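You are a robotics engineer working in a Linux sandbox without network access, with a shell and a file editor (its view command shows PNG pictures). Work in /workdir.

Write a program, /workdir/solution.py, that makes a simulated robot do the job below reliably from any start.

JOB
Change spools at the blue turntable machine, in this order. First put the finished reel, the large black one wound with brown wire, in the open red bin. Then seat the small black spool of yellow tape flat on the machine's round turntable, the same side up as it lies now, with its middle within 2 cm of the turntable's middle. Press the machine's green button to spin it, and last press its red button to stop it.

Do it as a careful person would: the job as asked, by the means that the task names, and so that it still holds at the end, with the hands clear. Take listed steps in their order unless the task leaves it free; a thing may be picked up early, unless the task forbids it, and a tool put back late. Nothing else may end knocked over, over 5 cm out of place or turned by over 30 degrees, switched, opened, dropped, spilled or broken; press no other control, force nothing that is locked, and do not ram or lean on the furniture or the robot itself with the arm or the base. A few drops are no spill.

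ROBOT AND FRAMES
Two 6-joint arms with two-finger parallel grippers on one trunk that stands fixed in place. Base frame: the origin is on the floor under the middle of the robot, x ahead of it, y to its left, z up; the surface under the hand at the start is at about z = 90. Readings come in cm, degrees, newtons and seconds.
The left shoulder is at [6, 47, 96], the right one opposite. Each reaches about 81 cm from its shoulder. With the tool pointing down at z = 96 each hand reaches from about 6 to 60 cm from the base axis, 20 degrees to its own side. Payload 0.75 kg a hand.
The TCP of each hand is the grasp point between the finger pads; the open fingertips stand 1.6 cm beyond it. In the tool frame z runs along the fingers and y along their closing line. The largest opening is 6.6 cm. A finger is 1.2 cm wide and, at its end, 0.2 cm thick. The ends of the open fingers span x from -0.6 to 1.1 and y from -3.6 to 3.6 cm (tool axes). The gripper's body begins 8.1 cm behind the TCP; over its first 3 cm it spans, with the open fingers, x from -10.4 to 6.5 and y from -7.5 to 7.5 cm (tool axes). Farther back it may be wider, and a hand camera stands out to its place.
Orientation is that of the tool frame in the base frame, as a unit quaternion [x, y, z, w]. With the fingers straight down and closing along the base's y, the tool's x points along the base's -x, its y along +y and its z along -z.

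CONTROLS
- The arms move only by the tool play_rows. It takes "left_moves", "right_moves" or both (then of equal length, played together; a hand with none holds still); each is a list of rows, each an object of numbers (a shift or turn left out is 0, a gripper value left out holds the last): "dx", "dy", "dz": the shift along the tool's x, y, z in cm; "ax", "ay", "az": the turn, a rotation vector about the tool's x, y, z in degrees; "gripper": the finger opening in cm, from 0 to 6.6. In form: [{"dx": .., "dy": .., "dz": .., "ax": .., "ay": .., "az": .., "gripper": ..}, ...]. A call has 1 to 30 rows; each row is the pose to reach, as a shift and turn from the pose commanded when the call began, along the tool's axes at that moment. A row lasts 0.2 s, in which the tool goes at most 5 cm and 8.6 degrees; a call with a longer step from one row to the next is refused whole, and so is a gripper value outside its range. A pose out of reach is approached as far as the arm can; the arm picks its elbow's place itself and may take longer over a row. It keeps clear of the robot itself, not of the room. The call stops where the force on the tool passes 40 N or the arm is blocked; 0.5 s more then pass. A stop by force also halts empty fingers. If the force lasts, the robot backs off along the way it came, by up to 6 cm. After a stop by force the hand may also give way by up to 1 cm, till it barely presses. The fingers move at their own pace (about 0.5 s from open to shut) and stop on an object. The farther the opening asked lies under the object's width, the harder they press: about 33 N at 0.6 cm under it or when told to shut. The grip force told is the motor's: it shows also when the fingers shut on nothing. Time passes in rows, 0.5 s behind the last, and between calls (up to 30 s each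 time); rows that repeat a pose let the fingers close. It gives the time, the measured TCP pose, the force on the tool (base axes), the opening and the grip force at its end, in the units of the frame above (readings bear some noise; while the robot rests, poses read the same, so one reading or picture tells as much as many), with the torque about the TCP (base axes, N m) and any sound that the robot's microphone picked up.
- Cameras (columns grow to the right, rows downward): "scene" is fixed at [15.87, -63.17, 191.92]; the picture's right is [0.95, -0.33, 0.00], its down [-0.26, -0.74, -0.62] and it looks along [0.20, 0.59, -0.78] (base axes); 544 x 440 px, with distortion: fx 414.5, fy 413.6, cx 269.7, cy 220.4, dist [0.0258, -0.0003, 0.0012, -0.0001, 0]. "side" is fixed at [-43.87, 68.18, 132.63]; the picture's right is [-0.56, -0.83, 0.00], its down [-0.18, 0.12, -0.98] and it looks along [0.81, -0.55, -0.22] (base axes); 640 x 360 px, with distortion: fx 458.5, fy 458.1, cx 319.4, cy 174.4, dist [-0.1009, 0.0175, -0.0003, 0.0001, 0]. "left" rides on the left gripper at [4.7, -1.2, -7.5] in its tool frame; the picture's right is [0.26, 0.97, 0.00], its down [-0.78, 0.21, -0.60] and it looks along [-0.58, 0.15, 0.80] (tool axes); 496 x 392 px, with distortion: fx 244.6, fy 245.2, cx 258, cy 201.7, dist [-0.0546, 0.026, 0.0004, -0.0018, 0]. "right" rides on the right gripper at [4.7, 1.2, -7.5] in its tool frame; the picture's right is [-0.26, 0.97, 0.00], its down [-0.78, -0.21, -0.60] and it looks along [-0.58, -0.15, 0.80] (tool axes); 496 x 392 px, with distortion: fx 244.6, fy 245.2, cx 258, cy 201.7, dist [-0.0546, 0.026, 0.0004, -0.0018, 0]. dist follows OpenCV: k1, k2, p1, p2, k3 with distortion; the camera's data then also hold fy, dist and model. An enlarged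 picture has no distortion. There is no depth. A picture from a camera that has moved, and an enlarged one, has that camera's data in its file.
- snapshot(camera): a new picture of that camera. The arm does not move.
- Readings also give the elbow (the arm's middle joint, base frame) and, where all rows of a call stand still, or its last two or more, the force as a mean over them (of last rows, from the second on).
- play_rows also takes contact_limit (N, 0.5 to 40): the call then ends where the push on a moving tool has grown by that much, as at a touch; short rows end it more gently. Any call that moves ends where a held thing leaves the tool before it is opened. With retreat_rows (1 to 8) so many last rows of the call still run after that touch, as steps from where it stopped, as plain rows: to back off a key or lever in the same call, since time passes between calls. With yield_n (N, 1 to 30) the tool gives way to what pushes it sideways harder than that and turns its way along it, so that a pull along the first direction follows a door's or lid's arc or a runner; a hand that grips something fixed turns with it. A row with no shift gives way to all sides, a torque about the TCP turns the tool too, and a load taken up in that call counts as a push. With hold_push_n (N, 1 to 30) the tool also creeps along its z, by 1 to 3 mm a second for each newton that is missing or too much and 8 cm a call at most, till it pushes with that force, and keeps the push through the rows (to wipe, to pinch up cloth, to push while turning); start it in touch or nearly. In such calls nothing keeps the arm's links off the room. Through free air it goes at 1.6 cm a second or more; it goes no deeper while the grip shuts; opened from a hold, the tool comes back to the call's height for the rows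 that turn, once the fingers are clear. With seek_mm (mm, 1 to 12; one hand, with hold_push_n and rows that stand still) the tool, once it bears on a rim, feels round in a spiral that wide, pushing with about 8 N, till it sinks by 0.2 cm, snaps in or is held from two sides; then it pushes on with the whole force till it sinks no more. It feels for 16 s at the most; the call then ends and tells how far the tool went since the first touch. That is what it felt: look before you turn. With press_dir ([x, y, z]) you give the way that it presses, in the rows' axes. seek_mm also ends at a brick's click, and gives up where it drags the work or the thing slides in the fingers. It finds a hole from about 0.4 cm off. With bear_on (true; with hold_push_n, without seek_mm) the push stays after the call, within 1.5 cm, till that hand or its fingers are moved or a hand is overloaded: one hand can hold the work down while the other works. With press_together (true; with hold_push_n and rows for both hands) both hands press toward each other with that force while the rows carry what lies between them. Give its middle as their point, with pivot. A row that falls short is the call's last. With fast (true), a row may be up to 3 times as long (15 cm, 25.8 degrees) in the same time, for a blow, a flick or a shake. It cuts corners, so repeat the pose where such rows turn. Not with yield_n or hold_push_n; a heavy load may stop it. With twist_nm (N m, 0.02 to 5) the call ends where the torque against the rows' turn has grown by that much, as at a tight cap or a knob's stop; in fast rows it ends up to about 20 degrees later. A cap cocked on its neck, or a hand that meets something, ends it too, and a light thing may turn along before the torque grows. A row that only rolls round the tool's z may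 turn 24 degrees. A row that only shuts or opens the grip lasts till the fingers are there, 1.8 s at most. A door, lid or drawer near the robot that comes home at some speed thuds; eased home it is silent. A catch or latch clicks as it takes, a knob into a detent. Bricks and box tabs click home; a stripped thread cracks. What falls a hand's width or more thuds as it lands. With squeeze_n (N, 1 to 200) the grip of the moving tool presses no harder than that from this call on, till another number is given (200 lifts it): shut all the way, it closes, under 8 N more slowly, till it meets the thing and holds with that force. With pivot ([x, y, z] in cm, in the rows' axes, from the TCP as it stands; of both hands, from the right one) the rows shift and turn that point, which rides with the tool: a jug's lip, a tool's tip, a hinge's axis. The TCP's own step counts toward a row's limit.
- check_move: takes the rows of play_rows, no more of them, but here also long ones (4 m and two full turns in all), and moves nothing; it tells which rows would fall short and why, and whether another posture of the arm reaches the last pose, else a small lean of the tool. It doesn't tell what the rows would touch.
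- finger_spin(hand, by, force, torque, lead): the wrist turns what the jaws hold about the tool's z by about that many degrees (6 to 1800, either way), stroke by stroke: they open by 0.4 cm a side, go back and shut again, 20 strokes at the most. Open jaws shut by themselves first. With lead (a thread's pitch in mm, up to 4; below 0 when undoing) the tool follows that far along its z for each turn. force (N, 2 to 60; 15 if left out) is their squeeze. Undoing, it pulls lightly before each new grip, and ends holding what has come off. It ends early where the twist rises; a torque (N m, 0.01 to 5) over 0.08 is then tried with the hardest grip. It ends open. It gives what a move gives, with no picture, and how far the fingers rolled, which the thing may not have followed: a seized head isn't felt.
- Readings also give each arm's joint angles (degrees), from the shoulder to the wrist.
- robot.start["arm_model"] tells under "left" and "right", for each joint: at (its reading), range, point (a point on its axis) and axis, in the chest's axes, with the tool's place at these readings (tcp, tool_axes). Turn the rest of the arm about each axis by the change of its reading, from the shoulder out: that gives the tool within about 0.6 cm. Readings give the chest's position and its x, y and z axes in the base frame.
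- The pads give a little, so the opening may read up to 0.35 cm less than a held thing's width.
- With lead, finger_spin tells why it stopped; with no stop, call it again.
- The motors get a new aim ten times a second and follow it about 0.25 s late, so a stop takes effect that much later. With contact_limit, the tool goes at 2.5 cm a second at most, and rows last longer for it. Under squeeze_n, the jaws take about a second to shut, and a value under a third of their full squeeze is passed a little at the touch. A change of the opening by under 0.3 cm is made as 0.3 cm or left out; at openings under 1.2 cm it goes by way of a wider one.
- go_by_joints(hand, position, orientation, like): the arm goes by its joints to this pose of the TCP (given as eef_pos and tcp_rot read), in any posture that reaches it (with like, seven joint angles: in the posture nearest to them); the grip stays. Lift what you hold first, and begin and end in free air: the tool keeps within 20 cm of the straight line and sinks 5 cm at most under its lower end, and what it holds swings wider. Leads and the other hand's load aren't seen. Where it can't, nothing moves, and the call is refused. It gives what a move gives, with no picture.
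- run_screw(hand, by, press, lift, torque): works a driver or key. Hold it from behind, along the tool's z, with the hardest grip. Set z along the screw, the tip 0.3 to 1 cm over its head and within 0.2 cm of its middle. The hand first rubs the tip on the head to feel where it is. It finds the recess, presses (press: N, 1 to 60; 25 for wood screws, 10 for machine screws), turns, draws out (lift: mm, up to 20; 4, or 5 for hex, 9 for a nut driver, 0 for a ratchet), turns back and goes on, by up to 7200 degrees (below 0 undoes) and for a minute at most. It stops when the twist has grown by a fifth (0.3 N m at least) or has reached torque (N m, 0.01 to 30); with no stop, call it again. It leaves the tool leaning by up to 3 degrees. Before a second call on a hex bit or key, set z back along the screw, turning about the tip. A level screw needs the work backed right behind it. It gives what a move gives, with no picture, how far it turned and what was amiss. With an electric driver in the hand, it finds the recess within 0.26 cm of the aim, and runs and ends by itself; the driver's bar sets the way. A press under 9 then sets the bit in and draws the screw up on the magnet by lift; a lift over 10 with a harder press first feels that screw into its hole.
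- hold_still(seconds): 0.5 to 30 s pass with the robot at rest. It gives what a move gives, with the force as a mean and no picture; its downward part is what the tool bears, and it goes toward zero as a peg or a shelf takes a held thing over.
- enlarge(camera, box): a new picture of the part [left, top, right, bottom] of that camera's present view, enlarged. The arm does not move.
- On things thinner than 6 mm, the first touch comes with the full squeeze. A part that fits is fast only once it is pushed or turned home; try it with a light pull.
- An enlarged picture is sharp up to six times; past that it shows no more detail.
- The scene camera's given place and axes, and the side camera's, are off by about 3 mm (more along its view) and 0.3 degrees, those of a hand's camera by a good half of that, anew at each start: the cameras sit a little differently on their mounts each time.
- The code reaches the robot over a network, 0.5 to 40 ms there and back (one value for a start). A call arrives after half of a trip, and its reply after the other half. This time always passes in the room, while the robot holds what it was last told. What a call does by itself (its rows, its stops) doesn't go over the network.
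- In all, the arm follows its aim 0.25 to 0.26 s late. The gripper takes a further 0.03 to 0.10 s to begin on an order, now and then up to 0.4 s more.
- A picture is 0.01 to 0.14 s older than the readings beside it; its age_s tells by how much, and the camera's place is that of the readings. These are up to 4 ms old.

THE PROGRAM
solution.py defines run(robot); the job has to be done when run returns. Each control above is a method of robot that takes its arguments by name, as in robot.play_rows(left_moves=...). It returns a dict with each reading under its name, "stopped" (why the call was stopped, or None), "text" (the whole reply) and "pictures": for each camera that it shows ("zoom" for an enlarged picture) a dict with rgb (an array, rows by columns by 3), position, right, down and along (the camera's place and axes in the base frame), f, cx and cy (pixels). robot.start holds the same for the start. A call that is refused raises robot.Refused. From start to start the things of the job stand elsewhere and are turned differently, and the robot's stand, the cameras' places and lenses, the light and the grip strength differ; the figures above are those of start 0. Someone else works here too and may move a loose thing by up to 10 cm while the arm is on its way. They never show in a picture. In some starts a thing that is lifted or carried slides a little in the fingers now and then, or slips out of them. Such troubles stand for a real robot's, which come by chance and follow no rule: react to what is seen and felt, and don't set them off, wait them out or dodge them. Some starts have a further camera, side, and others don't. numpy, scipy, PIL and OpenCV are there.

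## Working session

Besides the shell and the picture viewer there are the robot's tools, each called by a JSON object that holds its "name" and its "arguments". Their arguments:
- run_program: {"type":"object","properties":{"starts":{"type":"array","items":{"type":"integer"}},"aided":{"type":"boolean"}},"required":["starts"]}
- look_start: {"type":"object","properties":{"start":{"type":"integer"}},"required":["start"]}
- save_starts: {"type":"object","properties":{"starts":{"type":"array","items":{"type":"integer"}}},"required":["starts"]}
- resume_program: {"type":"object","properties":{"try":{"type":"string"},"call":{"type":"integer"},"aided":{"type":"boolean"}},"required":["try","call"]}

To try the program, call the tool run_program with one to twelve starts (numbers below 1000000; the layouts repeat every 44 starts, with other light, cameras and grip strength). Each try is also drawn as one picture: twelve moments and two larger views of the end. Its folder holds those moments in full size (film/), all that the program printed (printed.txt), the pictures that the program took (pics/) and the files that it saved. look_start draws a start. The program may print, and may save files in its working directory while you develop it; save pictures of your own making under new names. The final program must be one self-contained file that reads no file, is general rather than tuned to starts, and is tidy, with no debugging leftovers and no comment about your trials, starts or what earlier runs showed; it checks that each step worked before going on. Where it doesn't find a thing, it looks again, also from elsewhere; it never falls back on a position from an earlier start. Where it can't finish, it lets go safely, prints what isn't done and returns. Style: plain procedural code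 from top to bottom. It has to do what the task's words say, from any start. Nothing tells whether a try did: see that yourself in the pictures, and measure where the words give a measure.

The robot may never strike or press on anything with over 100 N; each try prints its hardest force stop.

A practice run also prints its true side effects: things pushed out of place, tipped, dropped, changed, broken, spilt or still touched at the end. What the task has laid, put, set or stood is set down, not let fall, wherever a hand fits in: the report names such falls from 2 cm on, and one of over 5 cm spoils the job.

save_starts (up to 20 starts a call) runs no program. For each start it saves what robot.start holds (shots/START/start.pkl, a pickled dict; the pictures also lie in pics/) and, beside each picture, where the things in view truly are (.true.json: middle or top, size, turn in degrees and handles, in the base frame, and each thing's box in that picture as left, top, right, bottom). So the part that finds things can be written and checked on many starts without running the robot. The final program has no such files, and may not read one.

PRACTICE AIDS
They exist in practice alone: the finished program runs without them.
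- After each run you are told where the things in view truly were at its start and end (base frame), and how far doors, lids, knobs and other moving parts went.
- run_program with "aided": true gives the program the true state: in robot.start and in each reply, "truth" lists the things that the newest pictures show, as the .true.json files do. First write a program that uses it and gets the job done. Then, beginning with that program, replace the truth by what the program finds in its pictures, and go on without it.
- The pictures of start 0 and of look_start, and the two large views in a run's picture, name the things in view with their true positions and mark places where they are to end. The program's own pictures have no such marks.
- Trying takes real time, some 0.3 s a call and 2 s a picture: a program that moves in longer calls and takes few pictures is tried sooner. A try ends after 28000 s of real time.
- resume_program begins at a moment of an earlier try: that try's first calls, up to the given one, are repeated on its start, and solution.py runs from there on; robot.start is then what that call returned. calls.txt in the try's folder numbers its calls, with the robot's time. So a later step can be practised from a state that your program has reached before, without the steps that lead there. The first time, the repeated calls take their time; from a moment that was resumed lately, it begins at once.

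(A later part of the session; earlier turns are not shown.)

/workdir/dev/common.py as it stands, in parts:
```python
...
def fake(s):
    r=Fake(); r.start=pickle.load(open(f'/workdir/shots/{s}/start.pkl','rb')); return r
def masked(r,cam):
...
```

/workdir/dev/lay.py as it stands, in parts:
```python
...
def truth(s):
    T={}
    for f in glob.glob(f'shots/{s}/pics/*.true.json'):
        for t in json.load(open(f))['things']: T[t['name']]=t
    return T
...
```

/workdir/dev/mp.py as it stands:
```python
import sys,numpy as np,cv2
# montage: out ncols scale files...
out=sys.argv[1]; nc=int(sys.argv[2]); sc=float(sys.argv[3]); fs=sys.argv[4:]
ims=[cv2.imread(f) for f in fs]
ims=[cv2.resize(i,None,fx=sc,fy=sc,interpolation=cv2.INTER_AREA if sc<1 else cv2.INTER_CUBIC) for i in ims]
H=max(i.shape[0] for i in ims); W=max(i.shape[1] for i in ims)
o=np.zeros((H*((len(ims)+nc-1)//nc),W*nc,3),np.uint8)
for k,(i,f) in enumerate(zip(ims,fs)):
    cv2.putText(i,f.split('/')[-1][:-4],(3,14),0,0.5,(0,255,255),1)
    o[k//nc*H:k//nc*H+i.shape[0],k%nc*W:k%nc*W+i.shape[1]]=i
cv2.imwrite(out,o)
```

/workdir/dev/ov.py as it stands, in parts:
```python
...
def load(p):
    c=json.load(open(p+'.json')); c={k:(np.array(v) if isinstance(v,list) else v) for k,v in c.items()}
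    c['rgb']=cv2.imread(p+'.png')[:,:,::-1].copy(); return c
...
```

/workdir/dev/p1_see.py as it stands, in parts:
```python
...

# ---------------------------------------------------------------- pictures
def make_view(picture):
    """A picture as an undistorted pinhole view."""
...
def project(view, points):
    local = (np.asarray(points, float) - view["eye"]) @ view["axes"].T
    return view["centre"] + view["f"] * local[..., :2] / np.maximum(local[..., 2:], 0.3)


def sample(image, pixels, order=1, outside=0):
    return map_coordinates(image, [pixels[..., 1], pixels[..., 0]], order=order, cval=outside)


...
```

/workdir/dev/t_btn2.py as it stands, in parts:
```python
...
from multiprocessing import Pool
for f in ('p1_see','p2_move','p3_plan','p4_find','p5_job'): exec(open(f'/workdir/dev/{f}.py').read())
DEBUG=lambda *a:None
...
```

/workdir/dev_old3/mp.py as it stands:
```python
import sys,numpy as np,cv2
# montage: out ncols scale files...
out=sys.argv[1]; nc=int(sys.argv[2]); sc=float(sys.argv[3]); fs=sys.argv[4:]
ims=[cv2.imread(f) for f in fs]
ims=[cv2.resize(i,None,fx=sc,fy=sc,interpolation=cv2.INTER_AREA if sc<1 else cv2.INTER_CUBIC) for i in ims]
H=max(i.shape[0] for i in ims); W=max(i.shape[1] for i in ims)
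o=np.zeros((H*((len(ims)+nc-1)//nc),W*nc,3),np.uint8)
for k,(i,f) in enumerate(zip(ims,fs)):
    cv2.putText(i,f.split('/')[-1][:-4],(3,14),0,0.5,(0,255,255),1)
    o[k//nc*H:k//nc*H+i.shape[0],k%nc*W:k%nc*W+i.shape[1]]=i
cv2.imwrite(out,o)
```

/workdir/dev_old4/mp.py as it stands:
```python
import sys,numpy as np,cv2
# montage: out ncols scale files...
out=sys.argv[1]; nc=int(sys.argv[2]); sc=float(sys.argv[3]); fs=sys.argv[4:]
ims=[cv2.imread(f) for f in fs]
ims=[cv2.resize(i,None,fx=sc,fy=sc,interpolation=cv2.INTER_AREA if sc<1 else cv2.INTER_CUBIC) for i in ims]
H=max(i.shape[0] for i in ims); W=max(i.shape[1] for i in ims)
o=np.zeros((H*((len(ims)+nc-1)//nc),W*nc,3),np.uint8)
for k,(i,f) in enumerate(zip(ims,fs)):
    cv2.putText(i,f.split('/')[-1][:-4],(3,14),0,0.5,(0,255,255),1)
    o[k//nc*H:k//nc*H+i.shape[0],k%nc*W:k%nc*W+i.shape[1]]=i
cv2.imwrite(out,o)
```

{"name": "run_program", "arguments": {"starts": [32,33,34,35,36,37,38,39,40,41,42,43], "aided": false}}

```text
start 32: the program ran to its end; ended at 233 s after 169 calls; force stops 0; side effects: none; picture: runs/026_start32/film.png
truly, at the start (base frame, cm): welding wire reel middle [48.1, -10.5, 93.0], turned -78.0 degrees; finished parts bin middle [51.4, -28.3, 93.7], turned -167.0 degrees; label tape middle [45.1, 0.8, 91.4], turned 75.0 degrees; wheel balancer table top top [70.0, 35.0, 101.7], turned -90.0 degrees; wheel balancer start button middle [41.2, 21.4, 95.0], slid to -0.0 (shut 0.0, open 0.4); wheel balancer stop button middle [41.2, 16.6, 95.0], slid to -0.0 (shut 0.0, open 0.4)
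truly, at the end (base frame, cm): welding wire reel middle [51.5, -28.1, 95.3], turned -74.0 degrees; finished parts bin middle [51.4, -28.3, 93.7], turned -167.0 degrees; label tape middle [70.3, 34.7, 103.1], turned 141.0 degrees; wheel balancer table top top [70.0, 35.0, 101.7], turned -75.0 degrees; wheel balancer start button middle [41.2, 21.4, 95.0], slid to -0.0 (shut 0.0, open 0.4); wheel balancer stop button middle [41.2, 16.6, 95.0], slid to -0.0 (shut 0.0, open 0.4)
truly, parts that move: wheel balancer start button slides from 0 (shut) to 4 (open) mm: -0 at the start, -0 to 3.5 on the way, -0 at the end; wheel balancer stop button slides from 0 (shut) to 4 (open) mm: -0 at the start, -0 to 4 on the way, -0 at the end; aero bench drawer slides from 0 (shut) to 351 (open) mm: 0 at the start, 0 to 0 on the way, 0 at the end; wheel balancer table turns from 0 (shut) to 360 (open) degrees: 0 at the start, -1.3 to 1455.5 on the way, 1455.5 at the end
Done.

start 33: the program ran to its end; ended at 386 s after 273 calls; force stops 0; side effects: none; picture: runs/026_start33/film.png
truly, at the start (base frame, cm): welding wire reel middle [36.8, 10.1, 93.0], turned -178.0 degrees; finished parts bin middle [33.6, -14.7, 93.7], turned 52.0 degrees; label tape middle [28.8, 26.6, 91.4], turned -82.0 degrees; wheel balancer table top top [60.0, 50.0, 101.7], turned -90.0 degrees; wheel balancer start button middle [31.2, 36.4, 95.0], slid to -0.0 (shut 0.0, open 0.4); wheel balancer stop button middle [31.2, 31.6, 95.0], slid to -0.0 (shut 0.0, open 0.4); wheel balancer table middle [60.0, 50.0, 101.1], turned to 0.0 degrees (shut 0.0, open 360.0)
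truly, at the end (base frame, cm): welding wire reel middle [36.8, 10.1, 93.0], turned -178.0 degrees; finished parts bin middle [33.6, -14.7, 93.7], turned 52.0 degrees; label tape middle [28.8, 26.6, 91.4], turned -82.0 degrees; wheel balancer table top top [60.0, 50.0, 101.7], turned -90.0 degrees; wheel balancer start button middle [31.2, 36.4, 95.0], slid to -0.0 (shut 0.0, open 0.4); wheel balancer stop button middle [31.2, 31.6, 95.0], slid to -0.0 (shut 0.0, open 0.4); wing model middle [37.0, -90.2, 92.0], turned -90.0 degrees
truly, parts that move: wheel balancer start button slides from 0 (shut) to 4 (open) mm: -0 at the start, -0 to -0 on the way, -0 at the end; wheel balancer stop button slides from 0 (shut) to 4 (open) mm: -0 at the start, -0 to -0 on the way, -0 at the end; wheel balancer table turns from 0 (shut) to 360 (open) degrees: 0 at the start, 0 to 0 on the way, 0 at the end; aero bench drawer slides from 0 (shut) to 351 (open) mm: 0 at the start, 0 to 0 on the way, 0 at the end
Setback: the tape is nowhere to be seen
Setback: the tape is nowhere to be seen
Setback: the tape is nowhere to be seen
Setback: the tape is nowhere to be seen
Setback: the tape is nowhere to be seen
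Setback: the tape is nowhere to be seen
Setback: the tape is nowhere to be seen
Setback: the tape is nowhere to be seen
Setback: the tape is nowhere to be seen
Setback: the tape is nowhere to be seen
Setback: the tape is nowhere to be seen
Setback: the tape is nowhere to be seen
Not done: put the reel in the bin, seat the tape on the turntable, spin and stop the turntable

start 34: the program ran to its end; ended at 186 s after 136 calls; force stops 0; side effects: none; picture: runs/026_start34/film.png
truly, at the start (base frame, cm): welding wire reel middle [38.1, -19.4, 93.0], turned -83.0 degrees; finished parts bin middle [47.2, -39.4, 93.7], turned -121.0 degrees; label tape middle [34.2, -0.3, 91.4], turned -68.0 degrees; wheel balancer table top top [60.0, 35.0, 101.7], turned -90.0 degrees; wheel balancer start button middle [31.2, 21.4, 95.0], slid to -0.0 (shut 0.0, open 0.4); wheel balancer stop button middle [31.2, 16.6, 95.0], slid to -0.0 (shut 0.0, open 0.4); wheel balancer table middle [60.0, 35.0, 101.1], turned to 0.0 degrees (shut 0.0, open 360.0); aero bench drawer middle [43.3, -30.0, 77.3], slid to 0.0 (shut 0.0, open 35.1)
truly, at the end (base frame, cm): welding wire reel middle [47.6, -39.3, 95.3], turned -32.0 degrees; finished parts bin middle [47.2, -39.4, 93.7], turned -121.0 degrees; label tape middle [60.4, 34.8, 103.1], turned 135.0 degrees; wheel balancer table top top [60.0, 35.0, 101.7], turned 126.0 degrees; wheel balancer start button middle [31.2, 21.4, 95.0], slid to -0.0 (shut 0.0, open 0.4); wheel balancer stop button middle [31.2, 16.6, 95.0], slid to -0.0 (shut 0.0, open 0.4)
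truly, parts that move: wheel balancer start button slides from 0 (shut) to 4 (open) mm: -0 at the start, -0 to 2.5 on the way, -0 at the end; wheel balancer stop button slides from 0 (shut) to 4 (open) mm: -0 at the start, -0 to 3.5 on the way, -0 at the end; wheel balancer table turns from 0 (shut) to 360 (open) degrees: 0 at the start, -3.7 to 1296.4 on the way, 1296.4 at the end; aero bench drawer slides from 0 (shut) to 351 (open) mm: 0 at the start, 0 to 0 on the way, 0 at the end
Done.

start 35: the program ran to its end; ended at 395 s after 272 calls; force stops 0; side effects: none; picture: runs/026_start35/film.png
truly, at the start (base frame, cm): welding wire reel middle [36.3, -4.6, 93.0], turned -154.0 degrees; finished parts bin middle [43.1, -31.6, 93.7], turned -103.0 degrees; label tape middle [28.5, 14.8, 91.4], turned 66.0 degrees; wheel balancer table top top [60.0, 35.0, 101.7], turned -90.0 degrees; wheel balancer start button middle [31.2, 21.4, 95.0], slid to -0.0 (shut 0.0, open 0.4); wheel balancer stop button middle [31.2, 16.6, 95.0], slid to -0.0 (shut 0.0, open 0.4); wheel balancer table middle [60.0, 35.0, 101.1], turned to 0.0 degrees (shut 0.0, open 360.0); aero bench drawer middle [43.3, -30.0, 77.3], slid to 0.0 (shut 0.0, open 35.1)
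truly, at the end (base frame, cm): welding wire reel middle [36.3, -4.6, 93.0], turned -154.0 degrees; finished parts bin middle [43.1, -31.6, 93.7], turned -103.0 degrees; label tape middle [28.5, 14.8, 91.4], turned 66.0 degrees; wheel balancer table top top [60.0, 35.0, 101.7], turned -90.0 degrees; wheel balancer start button middle [31.2, 21.4, 95.0], slid to -0.0 (shut 0.0, open 0.4); wheel balancer stop button middle [31.2, 16.6, 95.0], slid to -0.0 (shut 0.0, open 0.4)
truly, parts that move: wheel balancer start button slides from 0 (shut) to 4 (open) mm: -0 at the start, -0 to -0 on the way, -0 at the end; wheel balancer stop button slides from 0 (shut) to 4 (open) mm: -0 at the start, -0 to -0 on the way, -0 at the end; wheel balancer table turns from 0 (shut) to 360 (open) degrees: 0 at the start, 0 to 0 on the way, 0 at the end; aero bench drawer slides from 0 (shut) to 351 (open) mm: 0 at the start, 0 to 0 on the way, 0 at the end
Setback: the tape is nowhere to be seen
Setback: the tape is nowhere to be seen
Setback: the tape is nowhere to be seen
Setback: the tape is nowhere to be seen
Setback: the tape is nowhere to be seen
Setback: the tape is nowhere to be seen
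Setback: the tape is nowhere to be seen
Setback: the tape is nowhere to be seen
Setback: the tape is nowhere to be seen
Setback: the tape is nowhere to be seen
Setback: the tape is nowhere to be seen
Setback: the tape is nowhere to be seen
Not done: put the reel in the bin, seat the tape on the turntable, spin and stop the turntable

start 36: the program ran to its end; ended at 193 s after 146 calls; force stops 0; side effects: none; picture: runs/026_start36/film.png
truly, at the start (base frame, cm): welding wire reel middle [35.1, 2.4, 93.0], turned 26.0 degrees; finished parts bin middle [46.8, -21.7, 93.7], turned 163.0 degrees; label tape middle [60.2, 2.7, 91.4], turned -64.0 degrees; wheel balancer table top top [60.0, 45.0, 101.7], turned -90.0 degrees; wheel balancer start button middle [31.2, 31.4, 95.0], slid to -0.0 (shut 0.0, open 0.4); wheel balancer stop button middle [31.2, 26.6, 95.0], slid to -0.0 (shut 0.0, open 0.4); wheel balancer table middle [60.0, 45.0, 101.1], turned to 0.0 degrees (shut 0.0, open 360.0)
truly, at the end (base frame, cm): welding wire reel middle [46.8, -21.9, 95.3], turned 73.0 degrees; finished parts bin middle [46.8, -21.7, 93.7], turned 163.0 degrees; label tape middle [59.7, 44.5, 103.1], turned 134.0 degrees; wheel balancer table top top [60.0, 45.0, 101.7], turned 68.0 degrees; wheel balancer start button middle [31.2, 31.4, 95.0], slid to -0.0 (shut 0.0, open 0.4); wheel balancer stop button middle [31.2, 26.6, 95.0], slid to -0.0 (shut 0.0, open 0.4); wing model middle [37.0, -95.2, 92.0], turned -90.0 degrees
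truly, parts that move: wheel balancer start button slides from 0 (shut) to 4 (open) mm: -0 at the start, -0 to 4 on the way, -0 at the end; wheel balancer stop button slides from 0 (shut) to 4 (open) mm: -0 at the start, -0 to 4 on the way, -0 at the end; wheel balancer table turns from 0 (shut) to 360 (open) degrees: 0 at the start, 0 to 1238.3 on the way, 1238.3 at the end; aero bench drawer slides from 0 (shut) to 351 (open) mm: 0 at the start, 0 to 0 on the way, 0 at the end
Setback: the reel slipped out of the fingers
Done.

start 37: the program ran to its end; ended at 178 s after 134 calls; force stops 0; side effects: none; picture: runs/026_start37/film.png
truly, at the start (base frame, cm): welding wire reel middle [34.4, -7.0, 93.0], turned 69.0 degrees; finished parts bin middle [48.8, -35.6, 93.7], turned 90.0 degrees; label tape middle [40.7, 15.7, 91.4], turned -59.0 degrees; wheel balancer table top top [60.0, 45.0, 101.7], turned -90.0 degrees; wheel balancer start button middle [31.2, 31.4, 95.0], slid to -0.0 (shut 0.0, open 0.4); wheel balancer stop button middle [31.2, 26.6, 95.0], slid to -0.0 (shut 0.0, open 0.4); wheel balancer table middle [60.0, 45.0, 101.1], turned to 0.0 degrees (shut 0.0, open 360.0)
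truly, at the end (base frame, cm): welding wire reel middle [48.6, -35.5, 95.3], turned -178.0 degrees; finished parts bin middle [48.8, -35.6, 93.7], turned 90.0 degrees; label tape middle [60.4, 44.6, 103.1], turned -6.0 degrees; wheel balancer table top top [60.0, 45.0, 101.7], turned 34.0 degrees; wheel balancer start button middle [31.2, 31.4, 95.0], slid to -0.0 (shut 0.0, open 0.4); wheel balancer stop button middle [31.2, 26.6, 95.0], slid to -0.0 (shut 0.0, open 0.4); wing model middle [37.0, -95.2, 92.0], turned -90.0 degrees
truly, parts that move: wheel balancer start button slides from 0 (shut) to 4 (open) mm: -0 at the start, -0 to 2.9 on the way, -0 at the end; wheel balancer stop button slides from 0 (shut) to 4 (open) mm: -0 at the start, -0 to 3.5 on the way, -0 at the end; wheel balancer table turns from 0 (shut) to 360 (open) degrees: 0 at the start, 0 to 1564 on the way, 1564 at the end; aero bench drawer slides from 0 (shut) to 351 (open) mm: 0 at the start, 0 to 0 on the way, 0 at the end
Done.

start 38: the program ran to its end; ended at 229 s after 175 calls; force stops 0; side effects: none; picture: runs/026_start38/film.png
truly, at the start (base frame, cm): welding wire reel middle [34.7, -2.0, 93.0], turned 65.0 degrees; finished parts bin middle [40.7, -19.8, 93.7], turned 23.0 degrees; label tape middle [49.8, 13.4, 91.4], turned 135.0 degrees; wheel balancer table top top [60.0, 50.0, 101.7], turned -90.0 degrees; wheel balancer start button middle [31.2, 36.4, 95.0], slid to -0.0 (shut 0.0, open 0.4); wheel balancer stop button middle [31.2, 31.6, 95.0], slid to -0.0 (shut 0.0, open 0.4); wheel balancer table middle [60.0, 50.0, 101.1], turned to 0.0 degrees (shut 0.0, open 360.0)
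truly, at the end (base frame, cm): welding wire reel middle [40.8, -20.2, 95.3], turned -67.0 degrees; finished parts bin middle [40.7, -19.8, 93.7], turned 23.0 degrees; label tape middle [59.9, 49.8, 103.1], turned 138.0 degrees; wheel balancer table top top [60.0, 50.0, 101.7], turned -89.0 degrees; wheel balancer start button middle [31.2, 36.4, 95.0], slid to -0.0 (shut 0.0, open 0.4); wheel balancer stop button middle [31.2, 31.6, 95.0], slid to -0.0 (shut 0.0, open 0.4); wing model middle [37.0, -90.2, 92.0], turned -90.0 degrees
truly, parts that move: wheel balancer start button slides from 0 (shut) to 4 (open) mm: -0 at the start, -0 to 3.8 on the way, -0 at the end; wheel balancer stop button slides from 0 (shut) to 4 (open) mm: -0 at the start, -0 to 3 on the way, -0 at the end; wheel balancer table turns from 0 (shut) to 360 (open) degrees: 0 at the start, -1.7 to 1440.6 on the way, 1440.6 at the end; aero bench drawer slides from 0 (shut) to 351 (open) mm: 0 at the start, 0 to 0 on the way, 0 at the end
Setback: the reel has moved
Done.

start 39: the program ran to its end; ended at 175 s after 134 calls; force stops 0; side effects: none; picture: runs/026_start39/film.png
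truly, at the start (base frame, cm): welding wire reel middle [31.7, -9.6, 93.0], turned 31.0 degrees; finished parts bin middle [61.0, -32.6, 93.7], turned -118.0 degrees; label tape middle [32.8, 6.6, 91.4], turned -16.0 degrees; wheel balancer table top top [60.0, 40.0, 101.7], turned -90.0 degrees; wheel balancer start button middle [31.2, 26.4, 95.0], slid to -0.0 (shut 0.0, open 0.4); wheel balancer stop button middle [31.2, 21.6, 95.0], slid to -0.0 (shut 0.0, open 0.4); wheel balancer table middle [60.0, 40.0, 101.1], turned to 0.0 degrees (shut 0.0, open 360.0)
truly, at the end (base frame, cm): welding wire reel middle [60.2, -32.2, 95.3], turned -28.0 degrees; finished parts bin middle [61.0, -32.6, 93.7], turned -118.0 degrees; label tape middle [60.0, 39.8, 103.1], turned 179.0 degrees; wheel balancer table top top [60.0, 40.0, 101.7], turned 129.0 degrees; wheel balancer start button middle [31.2, 26.4, 95.0], slid to -0.0 (shut 0.0, open 0.4); wheel balancer stop button middle [31.2, 21.6, 95.0], slid to -0.0 (shut 0.0, open 0.4)
truly, parts that move: wheel balancer start button slides from 0 (shut) to 4 (open) mm: -0 at the start, -0 to 2.8 on the way, -0 at the end; wheel balancer stop button slides from 0 (shut) to 4 (open) mm: -0 at the start, -0 to 3 on the way, -0 at the end; wheel balancer table turns from 0 (shut) to 360 (open) degrees: 0 at the start, -0.1 to 1299.1 on the way, 1299.1 at the end; aero bench drawer slides from 0 (shut) to 351 (open) mm: 0 at the start, 0 to 0 on the way, 0 at the end
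Done.

start 40: the program ran to its end; ended at 106 s after 82 calls; force stops 0; side effects: none; picture: runs/026_start40/film.png
truly, at the start (base frame, cm): welding wire reel middle [38.5, -59.3, 93.0], turned -39.0 degrees; finished parts bin middle [55.7, -66.2, 93.7], turned 9.0 degrees; label tape middle [51.1, -42.3, 91.4], turned 120.0 degrees; wheel balancer table top top [60.0, -5.0, 101.7], turned -90.0 degrees; wheel balancer start button middle [31.2, -18.6, 95.0], slid to -0.0 (shut 0.0, open 0.4); wheel balancer stop button middle [31.2, -23.4, 95.0], slid to -0.0 (shut 0.0, open 0.4); damper dyno speed dial middle [44.1, 67.0, 117.0], turned to -0.0 degrees (shut 0.0, open 240.0); damper dyno stop button middle [44.6, 64.6, 100.0], slid to -0.0 (shut 0.0, open 0.4); damper dyno start button middle [44.6, 69.4, 100.0], slid to -0.0 (shut 0.0, open 0.4)
truly, at the end (base frame, cm): welding wire reel middle [55.0, -65.9, 95.4], turned -79.0 degrees; finished parts bin middle [55.7, -66.2, 93.7], turned 9.0 degrees; label tape middle [51.1, -42.3, 91.4], turned 120.0 degrees; wheel balancer table top top [60.0, -5.0, 101.7], turned -90.0 degrees; wheel balancer start button middle [31.2, -18.6, 95.0], slid to -0.0 (shut 0.0, open 0.4); wheel balancer stop button middle [31.2, -23.4, 95.0], slid to -0.0 (shut 0.0, open 0.4); damper dyno stop button middle [44.6, 64.6, 100.0], slid to -0.0 (shut 0.0, open 0.4); damper dyno speed dial middle [44.1, 67.0, 117.0], turned to -0.0 degrees (shut 0.0, open 240.0); damper dyno start button middle [44.6, 69.4, 100.0], slid to -0.0 (shut 0.0, open 0.4)
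truly, parts that move: wheel balancer start button slides from 0 (shut) to 4 (open) mm: -0 at the start, -0 to -0 on the way, -0 at the end; wheel balancer stop button slides from 0 (shut) to 4 (open) mm: -0 at the start, -0 to -0 on the way, -0 at the end; damper dyno speed dial turns from 0 (shut) to 240 (open) degrees: -0 at the start, -0 to -0 on the way, -0 at the end; damper dyno stop button slides from 0 (shut) to 4 (open) mm: -0 at the start, -0 to -0 on the way, -0 at the end; damper dyno start button slides from 0 (shut) to 4 (open) mm: -0 at the start, -0 to -0 on the way, -0 at the end; aero bench drawer slides from 0 (shut) to 351 (open) mm: 0 at the start, 0 to 0 on the way, 0 at the end
Setback: the tape is out of reach
Setback: the tape is out of reach
Setback: the tape is out of reach
Setback: the tape is out of reach
Setback: the tape is out of reach
Setback: the tape is out of reach
Setback: the tape is out of reach
Setback: the tape is out of reach
Setback: the tape is out of reach
Setback: the tape is out of reach
Setback: the tape is out of reach
Setback: the tape is out of reach
Not done: seat the tape on the turntable, spin and stop the turntable

start 41: the program ran to its end; ended at 286 s after 210 calls; force stops 1, the hardest at 40 N; side effects: none; picture: runs/026_start41/film.png
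truly, at the start (base frame, cm): welding wire reel middle [50.9, -10.8, 93.0], turned 91.0 degrees; finished parts bin middle [52.0, -28.3, 93.7], turned 3.0 degrees; label tape middle [33.4, -3.3, 91.4], turned 24.0 degrees; wheel balancer table top top [60.0, 40.0, 101.7], turned -90.0 degrees; wheel balancer start button middle [31.2, 26.4, 95.0], slid to -0.0 (shut 0.0, open 0.4); wheel balancer stop button middle [31.2, 21.6, 95.0], slid to -0.0 (shut 0.0, open 0.4); wheel balancer table middle [60.0, 40.0, 101.1], turned to 0.0 degrees (shut 0.0, open 360.0)
truly, at the end (base frame, cm): welding wire reel middle [51.8, -27.9, 95.3], turned 94.0 degrees; finished parts bin middle [52.0, -28.3, 93.7], turned 3.0 degrees; label tape middle [60.2, 39.7, 103.1], turned -27.0 degrees; wheel balancer table top top [60.0, 40.0, 101.7], turned 169.0 degrees; wheel balancer start button middle [31.2, 26.4, 95.0], slid to -0.0 (shut 0.0, open 0.4); wheel balancer stop button middle [31.2, 21.6, 95.0], slid to -0.0 (shut 0.0, open 0.4)
truly, parts that move: wheel balancer start button slides from 0 (shut) to 4 (open) mm: -0 at the start, -0 to 3.7 on the way, -0 at the end; wheel balancer stop button slides from 0 (shut) to 4 (open) mm: -0 at the start, -0 to 4 on the way, -0 at the end; wheel balancer table turns from 0 (shut) to 360 (open) degrees: 0 at the start, 0 to 1338.8 on the way, 1338.8 at the end; aero bench drawer slides from 0 (shut) to 351 (open) mm: 0 at the start, 0 to 0 on the way, 0 at the end
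Setback: the reel has moved
Setback: the reel slipped out of the fingers
Setback: the reel is not where it was
Done.

start 42: the program ran to its end; ended at 179 s after 132 calls; force stops 0; side effects: none; picture: runs/026_start42/film.png
truly, at the start (base frame, cm): welding wire reel middle [30.5, -11.2, 93.0], turned 1.0 degrees; finished parts bin middle [40.6, -29.2, 93.7], turned -19.0 degrees; label tape middle [31.9, 2.6, 91.4], turned 113.0 degrees; wheel balancer table top top [60.0, 45.0, 101.7], turned -90.0 degrees; wheel balancer start button middle [31.2, 31.4, 95.0], slid to -0.0 (shut 0.0, open 0.4); wheel balancer stop button middle [31.2, 26.6, 95.0], slid to -0.0 (shut 0.0, open 0.4); wheel balancer table middle [60.0, 45.0, 101.1], turned to 0.0 degrees (shut 0.0, open 360.0)
truly, at the end (base frame, cm): welding wire reel middle [40.7, -29.2, 95.4], turned -108.0 degrees; finished parts bin middle [40.6, -29.2, 93.7], turned -19.0 degrees; label tape middle [60.3, 44.8, 103.1], turned 151.0 degrees; wheel balancer table top top [60.0, 45.0, 101.7], turned -112.0 degrees; wheel balancer start button middle [31.2, 31.4, 95.0], slid to -0.0 (shut 0.0, open 0.4); wheel balancer stop button middle [31.2, 26.6, 95.0], slid to -0.0 (shut 0.0, open 0.4)
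truly, parts that move: wheel balancer start button slides from 0 (shut) to 4 (open) mm: -0 at the start, -0 to 3.8 on the way, -0 at the end; wheel balancer stop button slides from 0 (shut) to 4 (open) mm: -0 at the start, -0 to 3.4 on the way, -0 at the end; wheel balancer table turns from 0 (shut) to 360 (open) degrees: 0 at the start, 0 to 1418.4 on the way, 1418.4 at the end; aero bench drawer slides from 0 (shut) to 351 (open) mm: 0 at the start, 0 to 0 on the way, 0 at the end
Done.

start 43: the program ran to its end; ended at 193 s after 144 calls; force stops 0; side effects: none; picture: runs/026_start43/film.png
truly, at the start (base frame, cm): welding wire reel middle [36.6, -4.7, 93.0], turned 102.0 degrees; finished parts bin middle [47.0, -34.9, 93.7], turned 104.0 degrees; label tape middle [58.0, 6.7, 91.4], turned 133.0 degrees; wheel balancer table top top [65.0, 40.0, 101.7], turned -90.0 degrees; wheel balancer start button middle [36.2, 26.4, 95.0], slid to -0.0 (shut 0.0, open 0.4); wheel balancer stop button middle [36.2, 21.6, 95.0], slid to -0.0 (shut 0.0, open 0.4)
truly, at the end (base frame, cm): welding wire reel middle [46.5, -34.6, 95.4], turned -166.0 degrees; finished parts bin middle [47.0, -34.9, 93.7], turned 104.0 degrees; label tape middle [64.8, 39.8, 103.1], turned 162.0 degrees; wheel balancer table top top [65.0, 40.0, 101.7], turned -32.0 degrees; wheel balancer start button middle [36.2, 26.4, 95.0], slid to -0.0 (shut 0.0, open 0.4); wheel balancer stop button middle [36.2, 21.6, 95.0], slid to -0.0 (shut 0.0, open 0.4)
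truly, parts that move: wheel balancer start button slides from 0 (shut) to 4 (open) mm: -0 at the start, -0 to 3.2 on the way, -0 at the end; wheel balancer stop button slides from 0 (shut) to 4 (open) mm: -0 at the start, -0 to 2.9 on the way, -0 at the end; aero bench drawer slides from 0 (shut) to 351 (open) mm: 0 at the start, 0 to 0 on the way, 0 at the end; wheel balancer table turns from 0 (shut) to 360 (open) degrees: 0 at the start, 0 to 1498.4 on the way, 1498.4 at the end
Done.
```

{"name": "save_starts", "arguments": {"starts": [32,33,34,35,36,37,38,39,40,41,42,43]}}

```text
shots/32: start.pkl, pics/000_scene.true.json, pics/000_right.true.json, pics/000_left.true.json, pics/000_side.true.json
shots/33: start.pkl, pics/000_scene.true.json, pics/000_right.true.json, pics/000_left.true.json, pics/000_side.true.json
shots/34: start.pkl, pics/000_scene.true.json, pics/000_right.true.json, pics/000_left.true.json, pics/000_side.true.json
shots/35: start.pkl, pics/000_scene.true.json, pics/000_right.true.json, pics/000_left.true.json, pics/000_side.true.json
shots/36: start.pkl, pics/000_scene.true.json, pics/000_right.true.json, pics/000_left.true.json, pics/000_side.true.json
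shots/37: start.pkl, pics/000_scene.true.json, pics/000_right.true.json, pics/000_left.true.json, pics/000_side.true.json
shots/38: start.pkl, pics/000_scene.true.json, pics/000_right.true.json, pics/000_left.true.json, pics/000_side.true.json
shots/39: start.pkl, pics/000_scene.true.json, pics/000_right.true.json, pics/000_left.true.json, pics/000_side.true.json
shots/40: start.pkl, pics/000_scene.true.json, pics/000_right.true.json, pics/000_left.true.json, pics/000_side.true.json
shots/41: start.pkl, pics/000_scene.true.json, pics/000_right.true.json, pics/000_left.true.json, pics/000_side.true.json
shots/42: start.pkl, pics/000_scene.true.json, pics/000_right.true.json, pics/000_left.true.json, pics/000_side.true.json
shots/43: start.pkl, pics/000_scene.true.json, pics/000_right.true.json, pics/000_left.true.json, pics/000_side.true.json
```

```bash
cd /workdir && for s in 33 35 40; do cp shots/$s/pics/000_scene.png /tmp/s${s}_scene.png; cp shots/$s/pics/000_side.png /tmp/s${s}_side.png 2>/dev/null; done; python3 dev/mp.py /tmp/m.png 3 1 /tmp/s33_scene.png /tmp/s35_scene.png /tmp/s40_scene.png $(ls /tmp/s33_side.png /tmp/s35_side.png /tmp/s40_side.png 2>/dev/null); cat dev/lay.py | head -30
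```

```text
import pickle, json, glob, os, numpy as np
def truth(s):
    T={}
    for f in glob.glob(f'shots/{s}/pics/*.true.json'):
        for t in json.load(open(f))['things']: T[t['name']]=t
    return T
if __name__=='__main__':
    d=pickle.load(open('shots/0/start.pkl','rb')); print(d['arm_model']['right']['range'])
    for s in range(32):
        T=truth(s); g=lambda n:np.array(T[n].get('centre',T[n].get('top')))[:2] if n in T else np.full(2,np.nan)
        r,b,t,m=g('welding wire reel'),g('finished parts bin'),g('label tape'),g('wheel balancer table top')
        R,L=np.array([6,-47]),np.array([6,47]); n=np.linalg.norm
        by=T['finished parts bin']['yaw']+90 if 'finished parts bin' in T else np.nan
        rel=(by-np.degrees(np.arctan2(*(b-R)[::-1]))+180)%360-180
        print(f"{s:2d} m{m} reel{r} dR {n(r-R):4.1f} dL {n(r-L):4.1f} | bin{b} d {n(b-R):4.1f} rel {rel:4.0f} | tape{t} dL {n(t-L):4.1f} dR {n(t-R):4.1f} | tt {n(m-L):4.1f} rb {n(r-b):4.1f} rt {n(r-t):4.1f}".replace('. ',' '))
```

View /tmp/m.png

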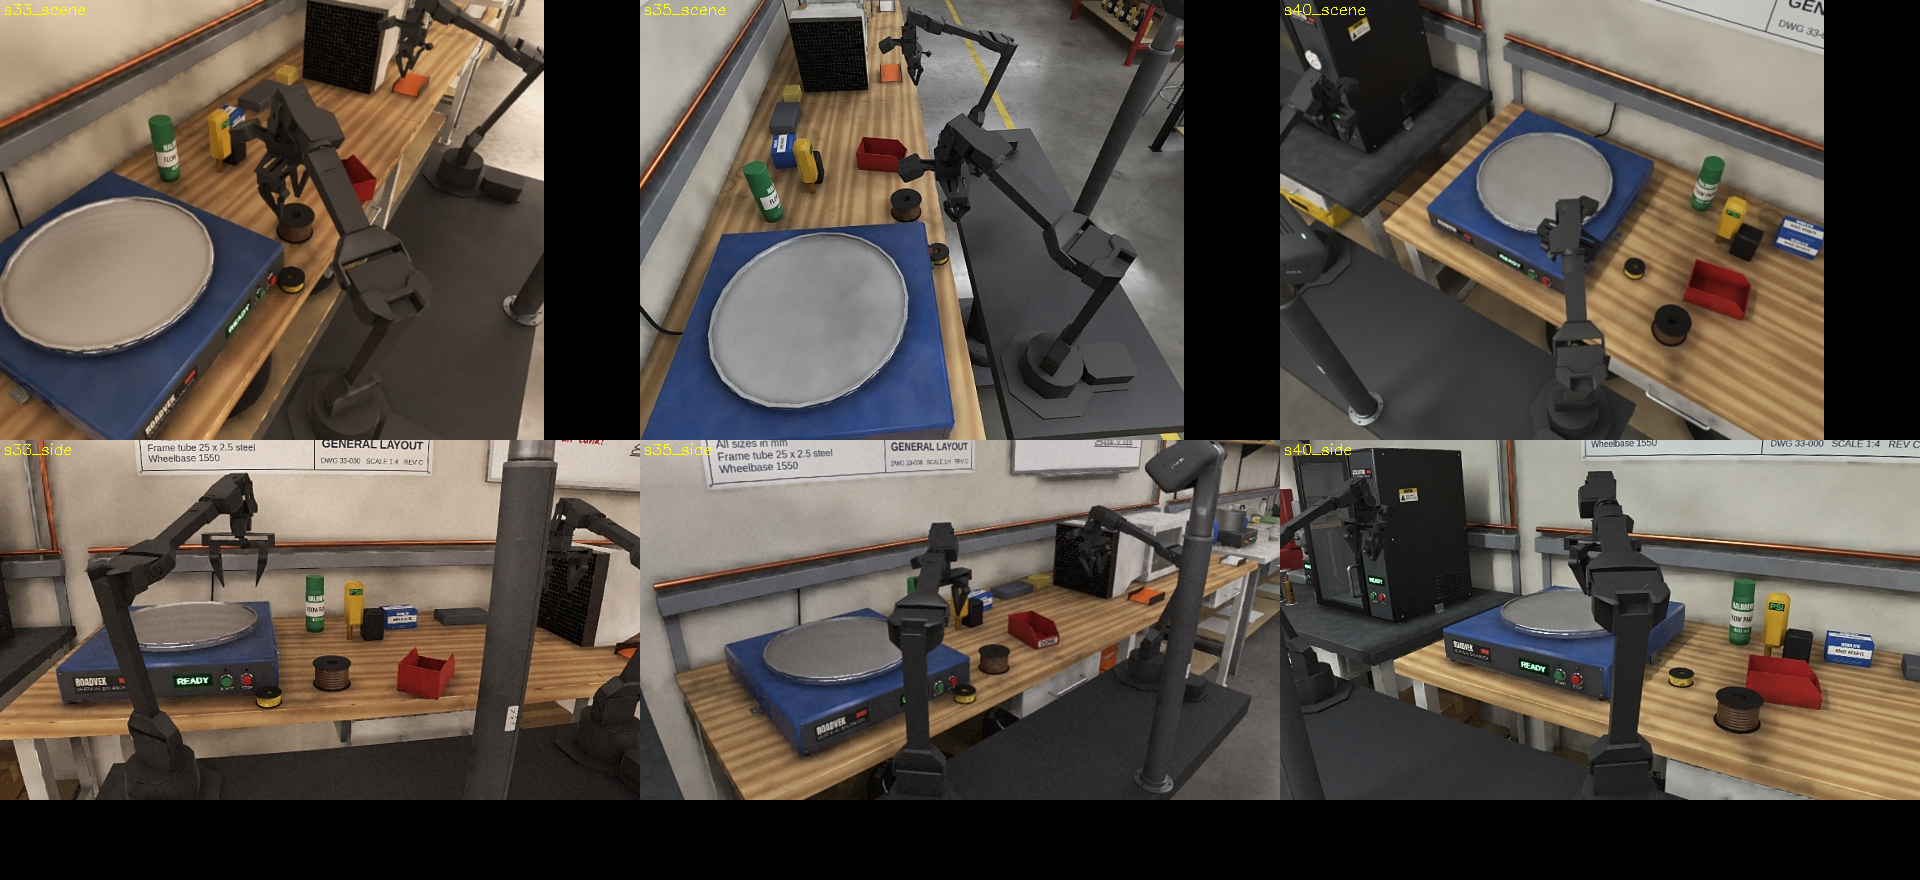

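```bash
cd /workdir && cat > /tmp/top.py <<'EOF'
import pickle,sys
exec(open('/workdir/dev/p1_see.py').read()); sys.path.insert(0,'/workdir/dev'); from lay import truth
ims=[]
for s in (40,35):
    st=pickle.load(open(f'shots/{s}/start.pkl','rb')); v=make_view(st['pictures']['scene']); m=np.array(truth(s)['wheel balancer table top']['top'])
    k=4; xs=np.arange(45,-50,-1/k); ys=np.arange(90,-135,-1/k); X,Y=np.meshgrid(xs,ys,indexing='ij')
    p=project(v,np.stack([X+m[0],Y+m[1],0*X+90],-1)); im=np.stack([sample(v['rgb'][...,c],p) for c in (2,1,0)],-1).astype(np.uint8).copy()
    for x in range(-40,41,20):
        for y in range(-120,81,20):
            u=(int((90-y)*k),int((45-x)*k)); cv2.circle(im,u,2,(0,255,255),-1)
            if x==-40 or y==-120: cv2.putText(im,f'{x},{y}',(u[0]-20,u[1]+14),0,0.4,(0,255,255),1)
    ims.append(im)
cv2.imwrite('/tmp/m.png',np.vstack(ims))
EOF
python3 /tmp/top.py; grep -n -i "stop" runs/026_start41/calls.txt | cut -c1-250; head -3 runs/026_start41/calls.txt; ls runs/026_start41/film
```

```text
1 0.8 s go_by_joints
2 1.5 s go_by_joints
3 6.4 s play_rows
00_0s.png
01_13s.png
02_34s.png
03_61s.png
04_81s.png
05_98s.png
06_119s.png
07_140s.png
08_169s.png
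09_217s.png
10_256s.png
11_286s.png
```

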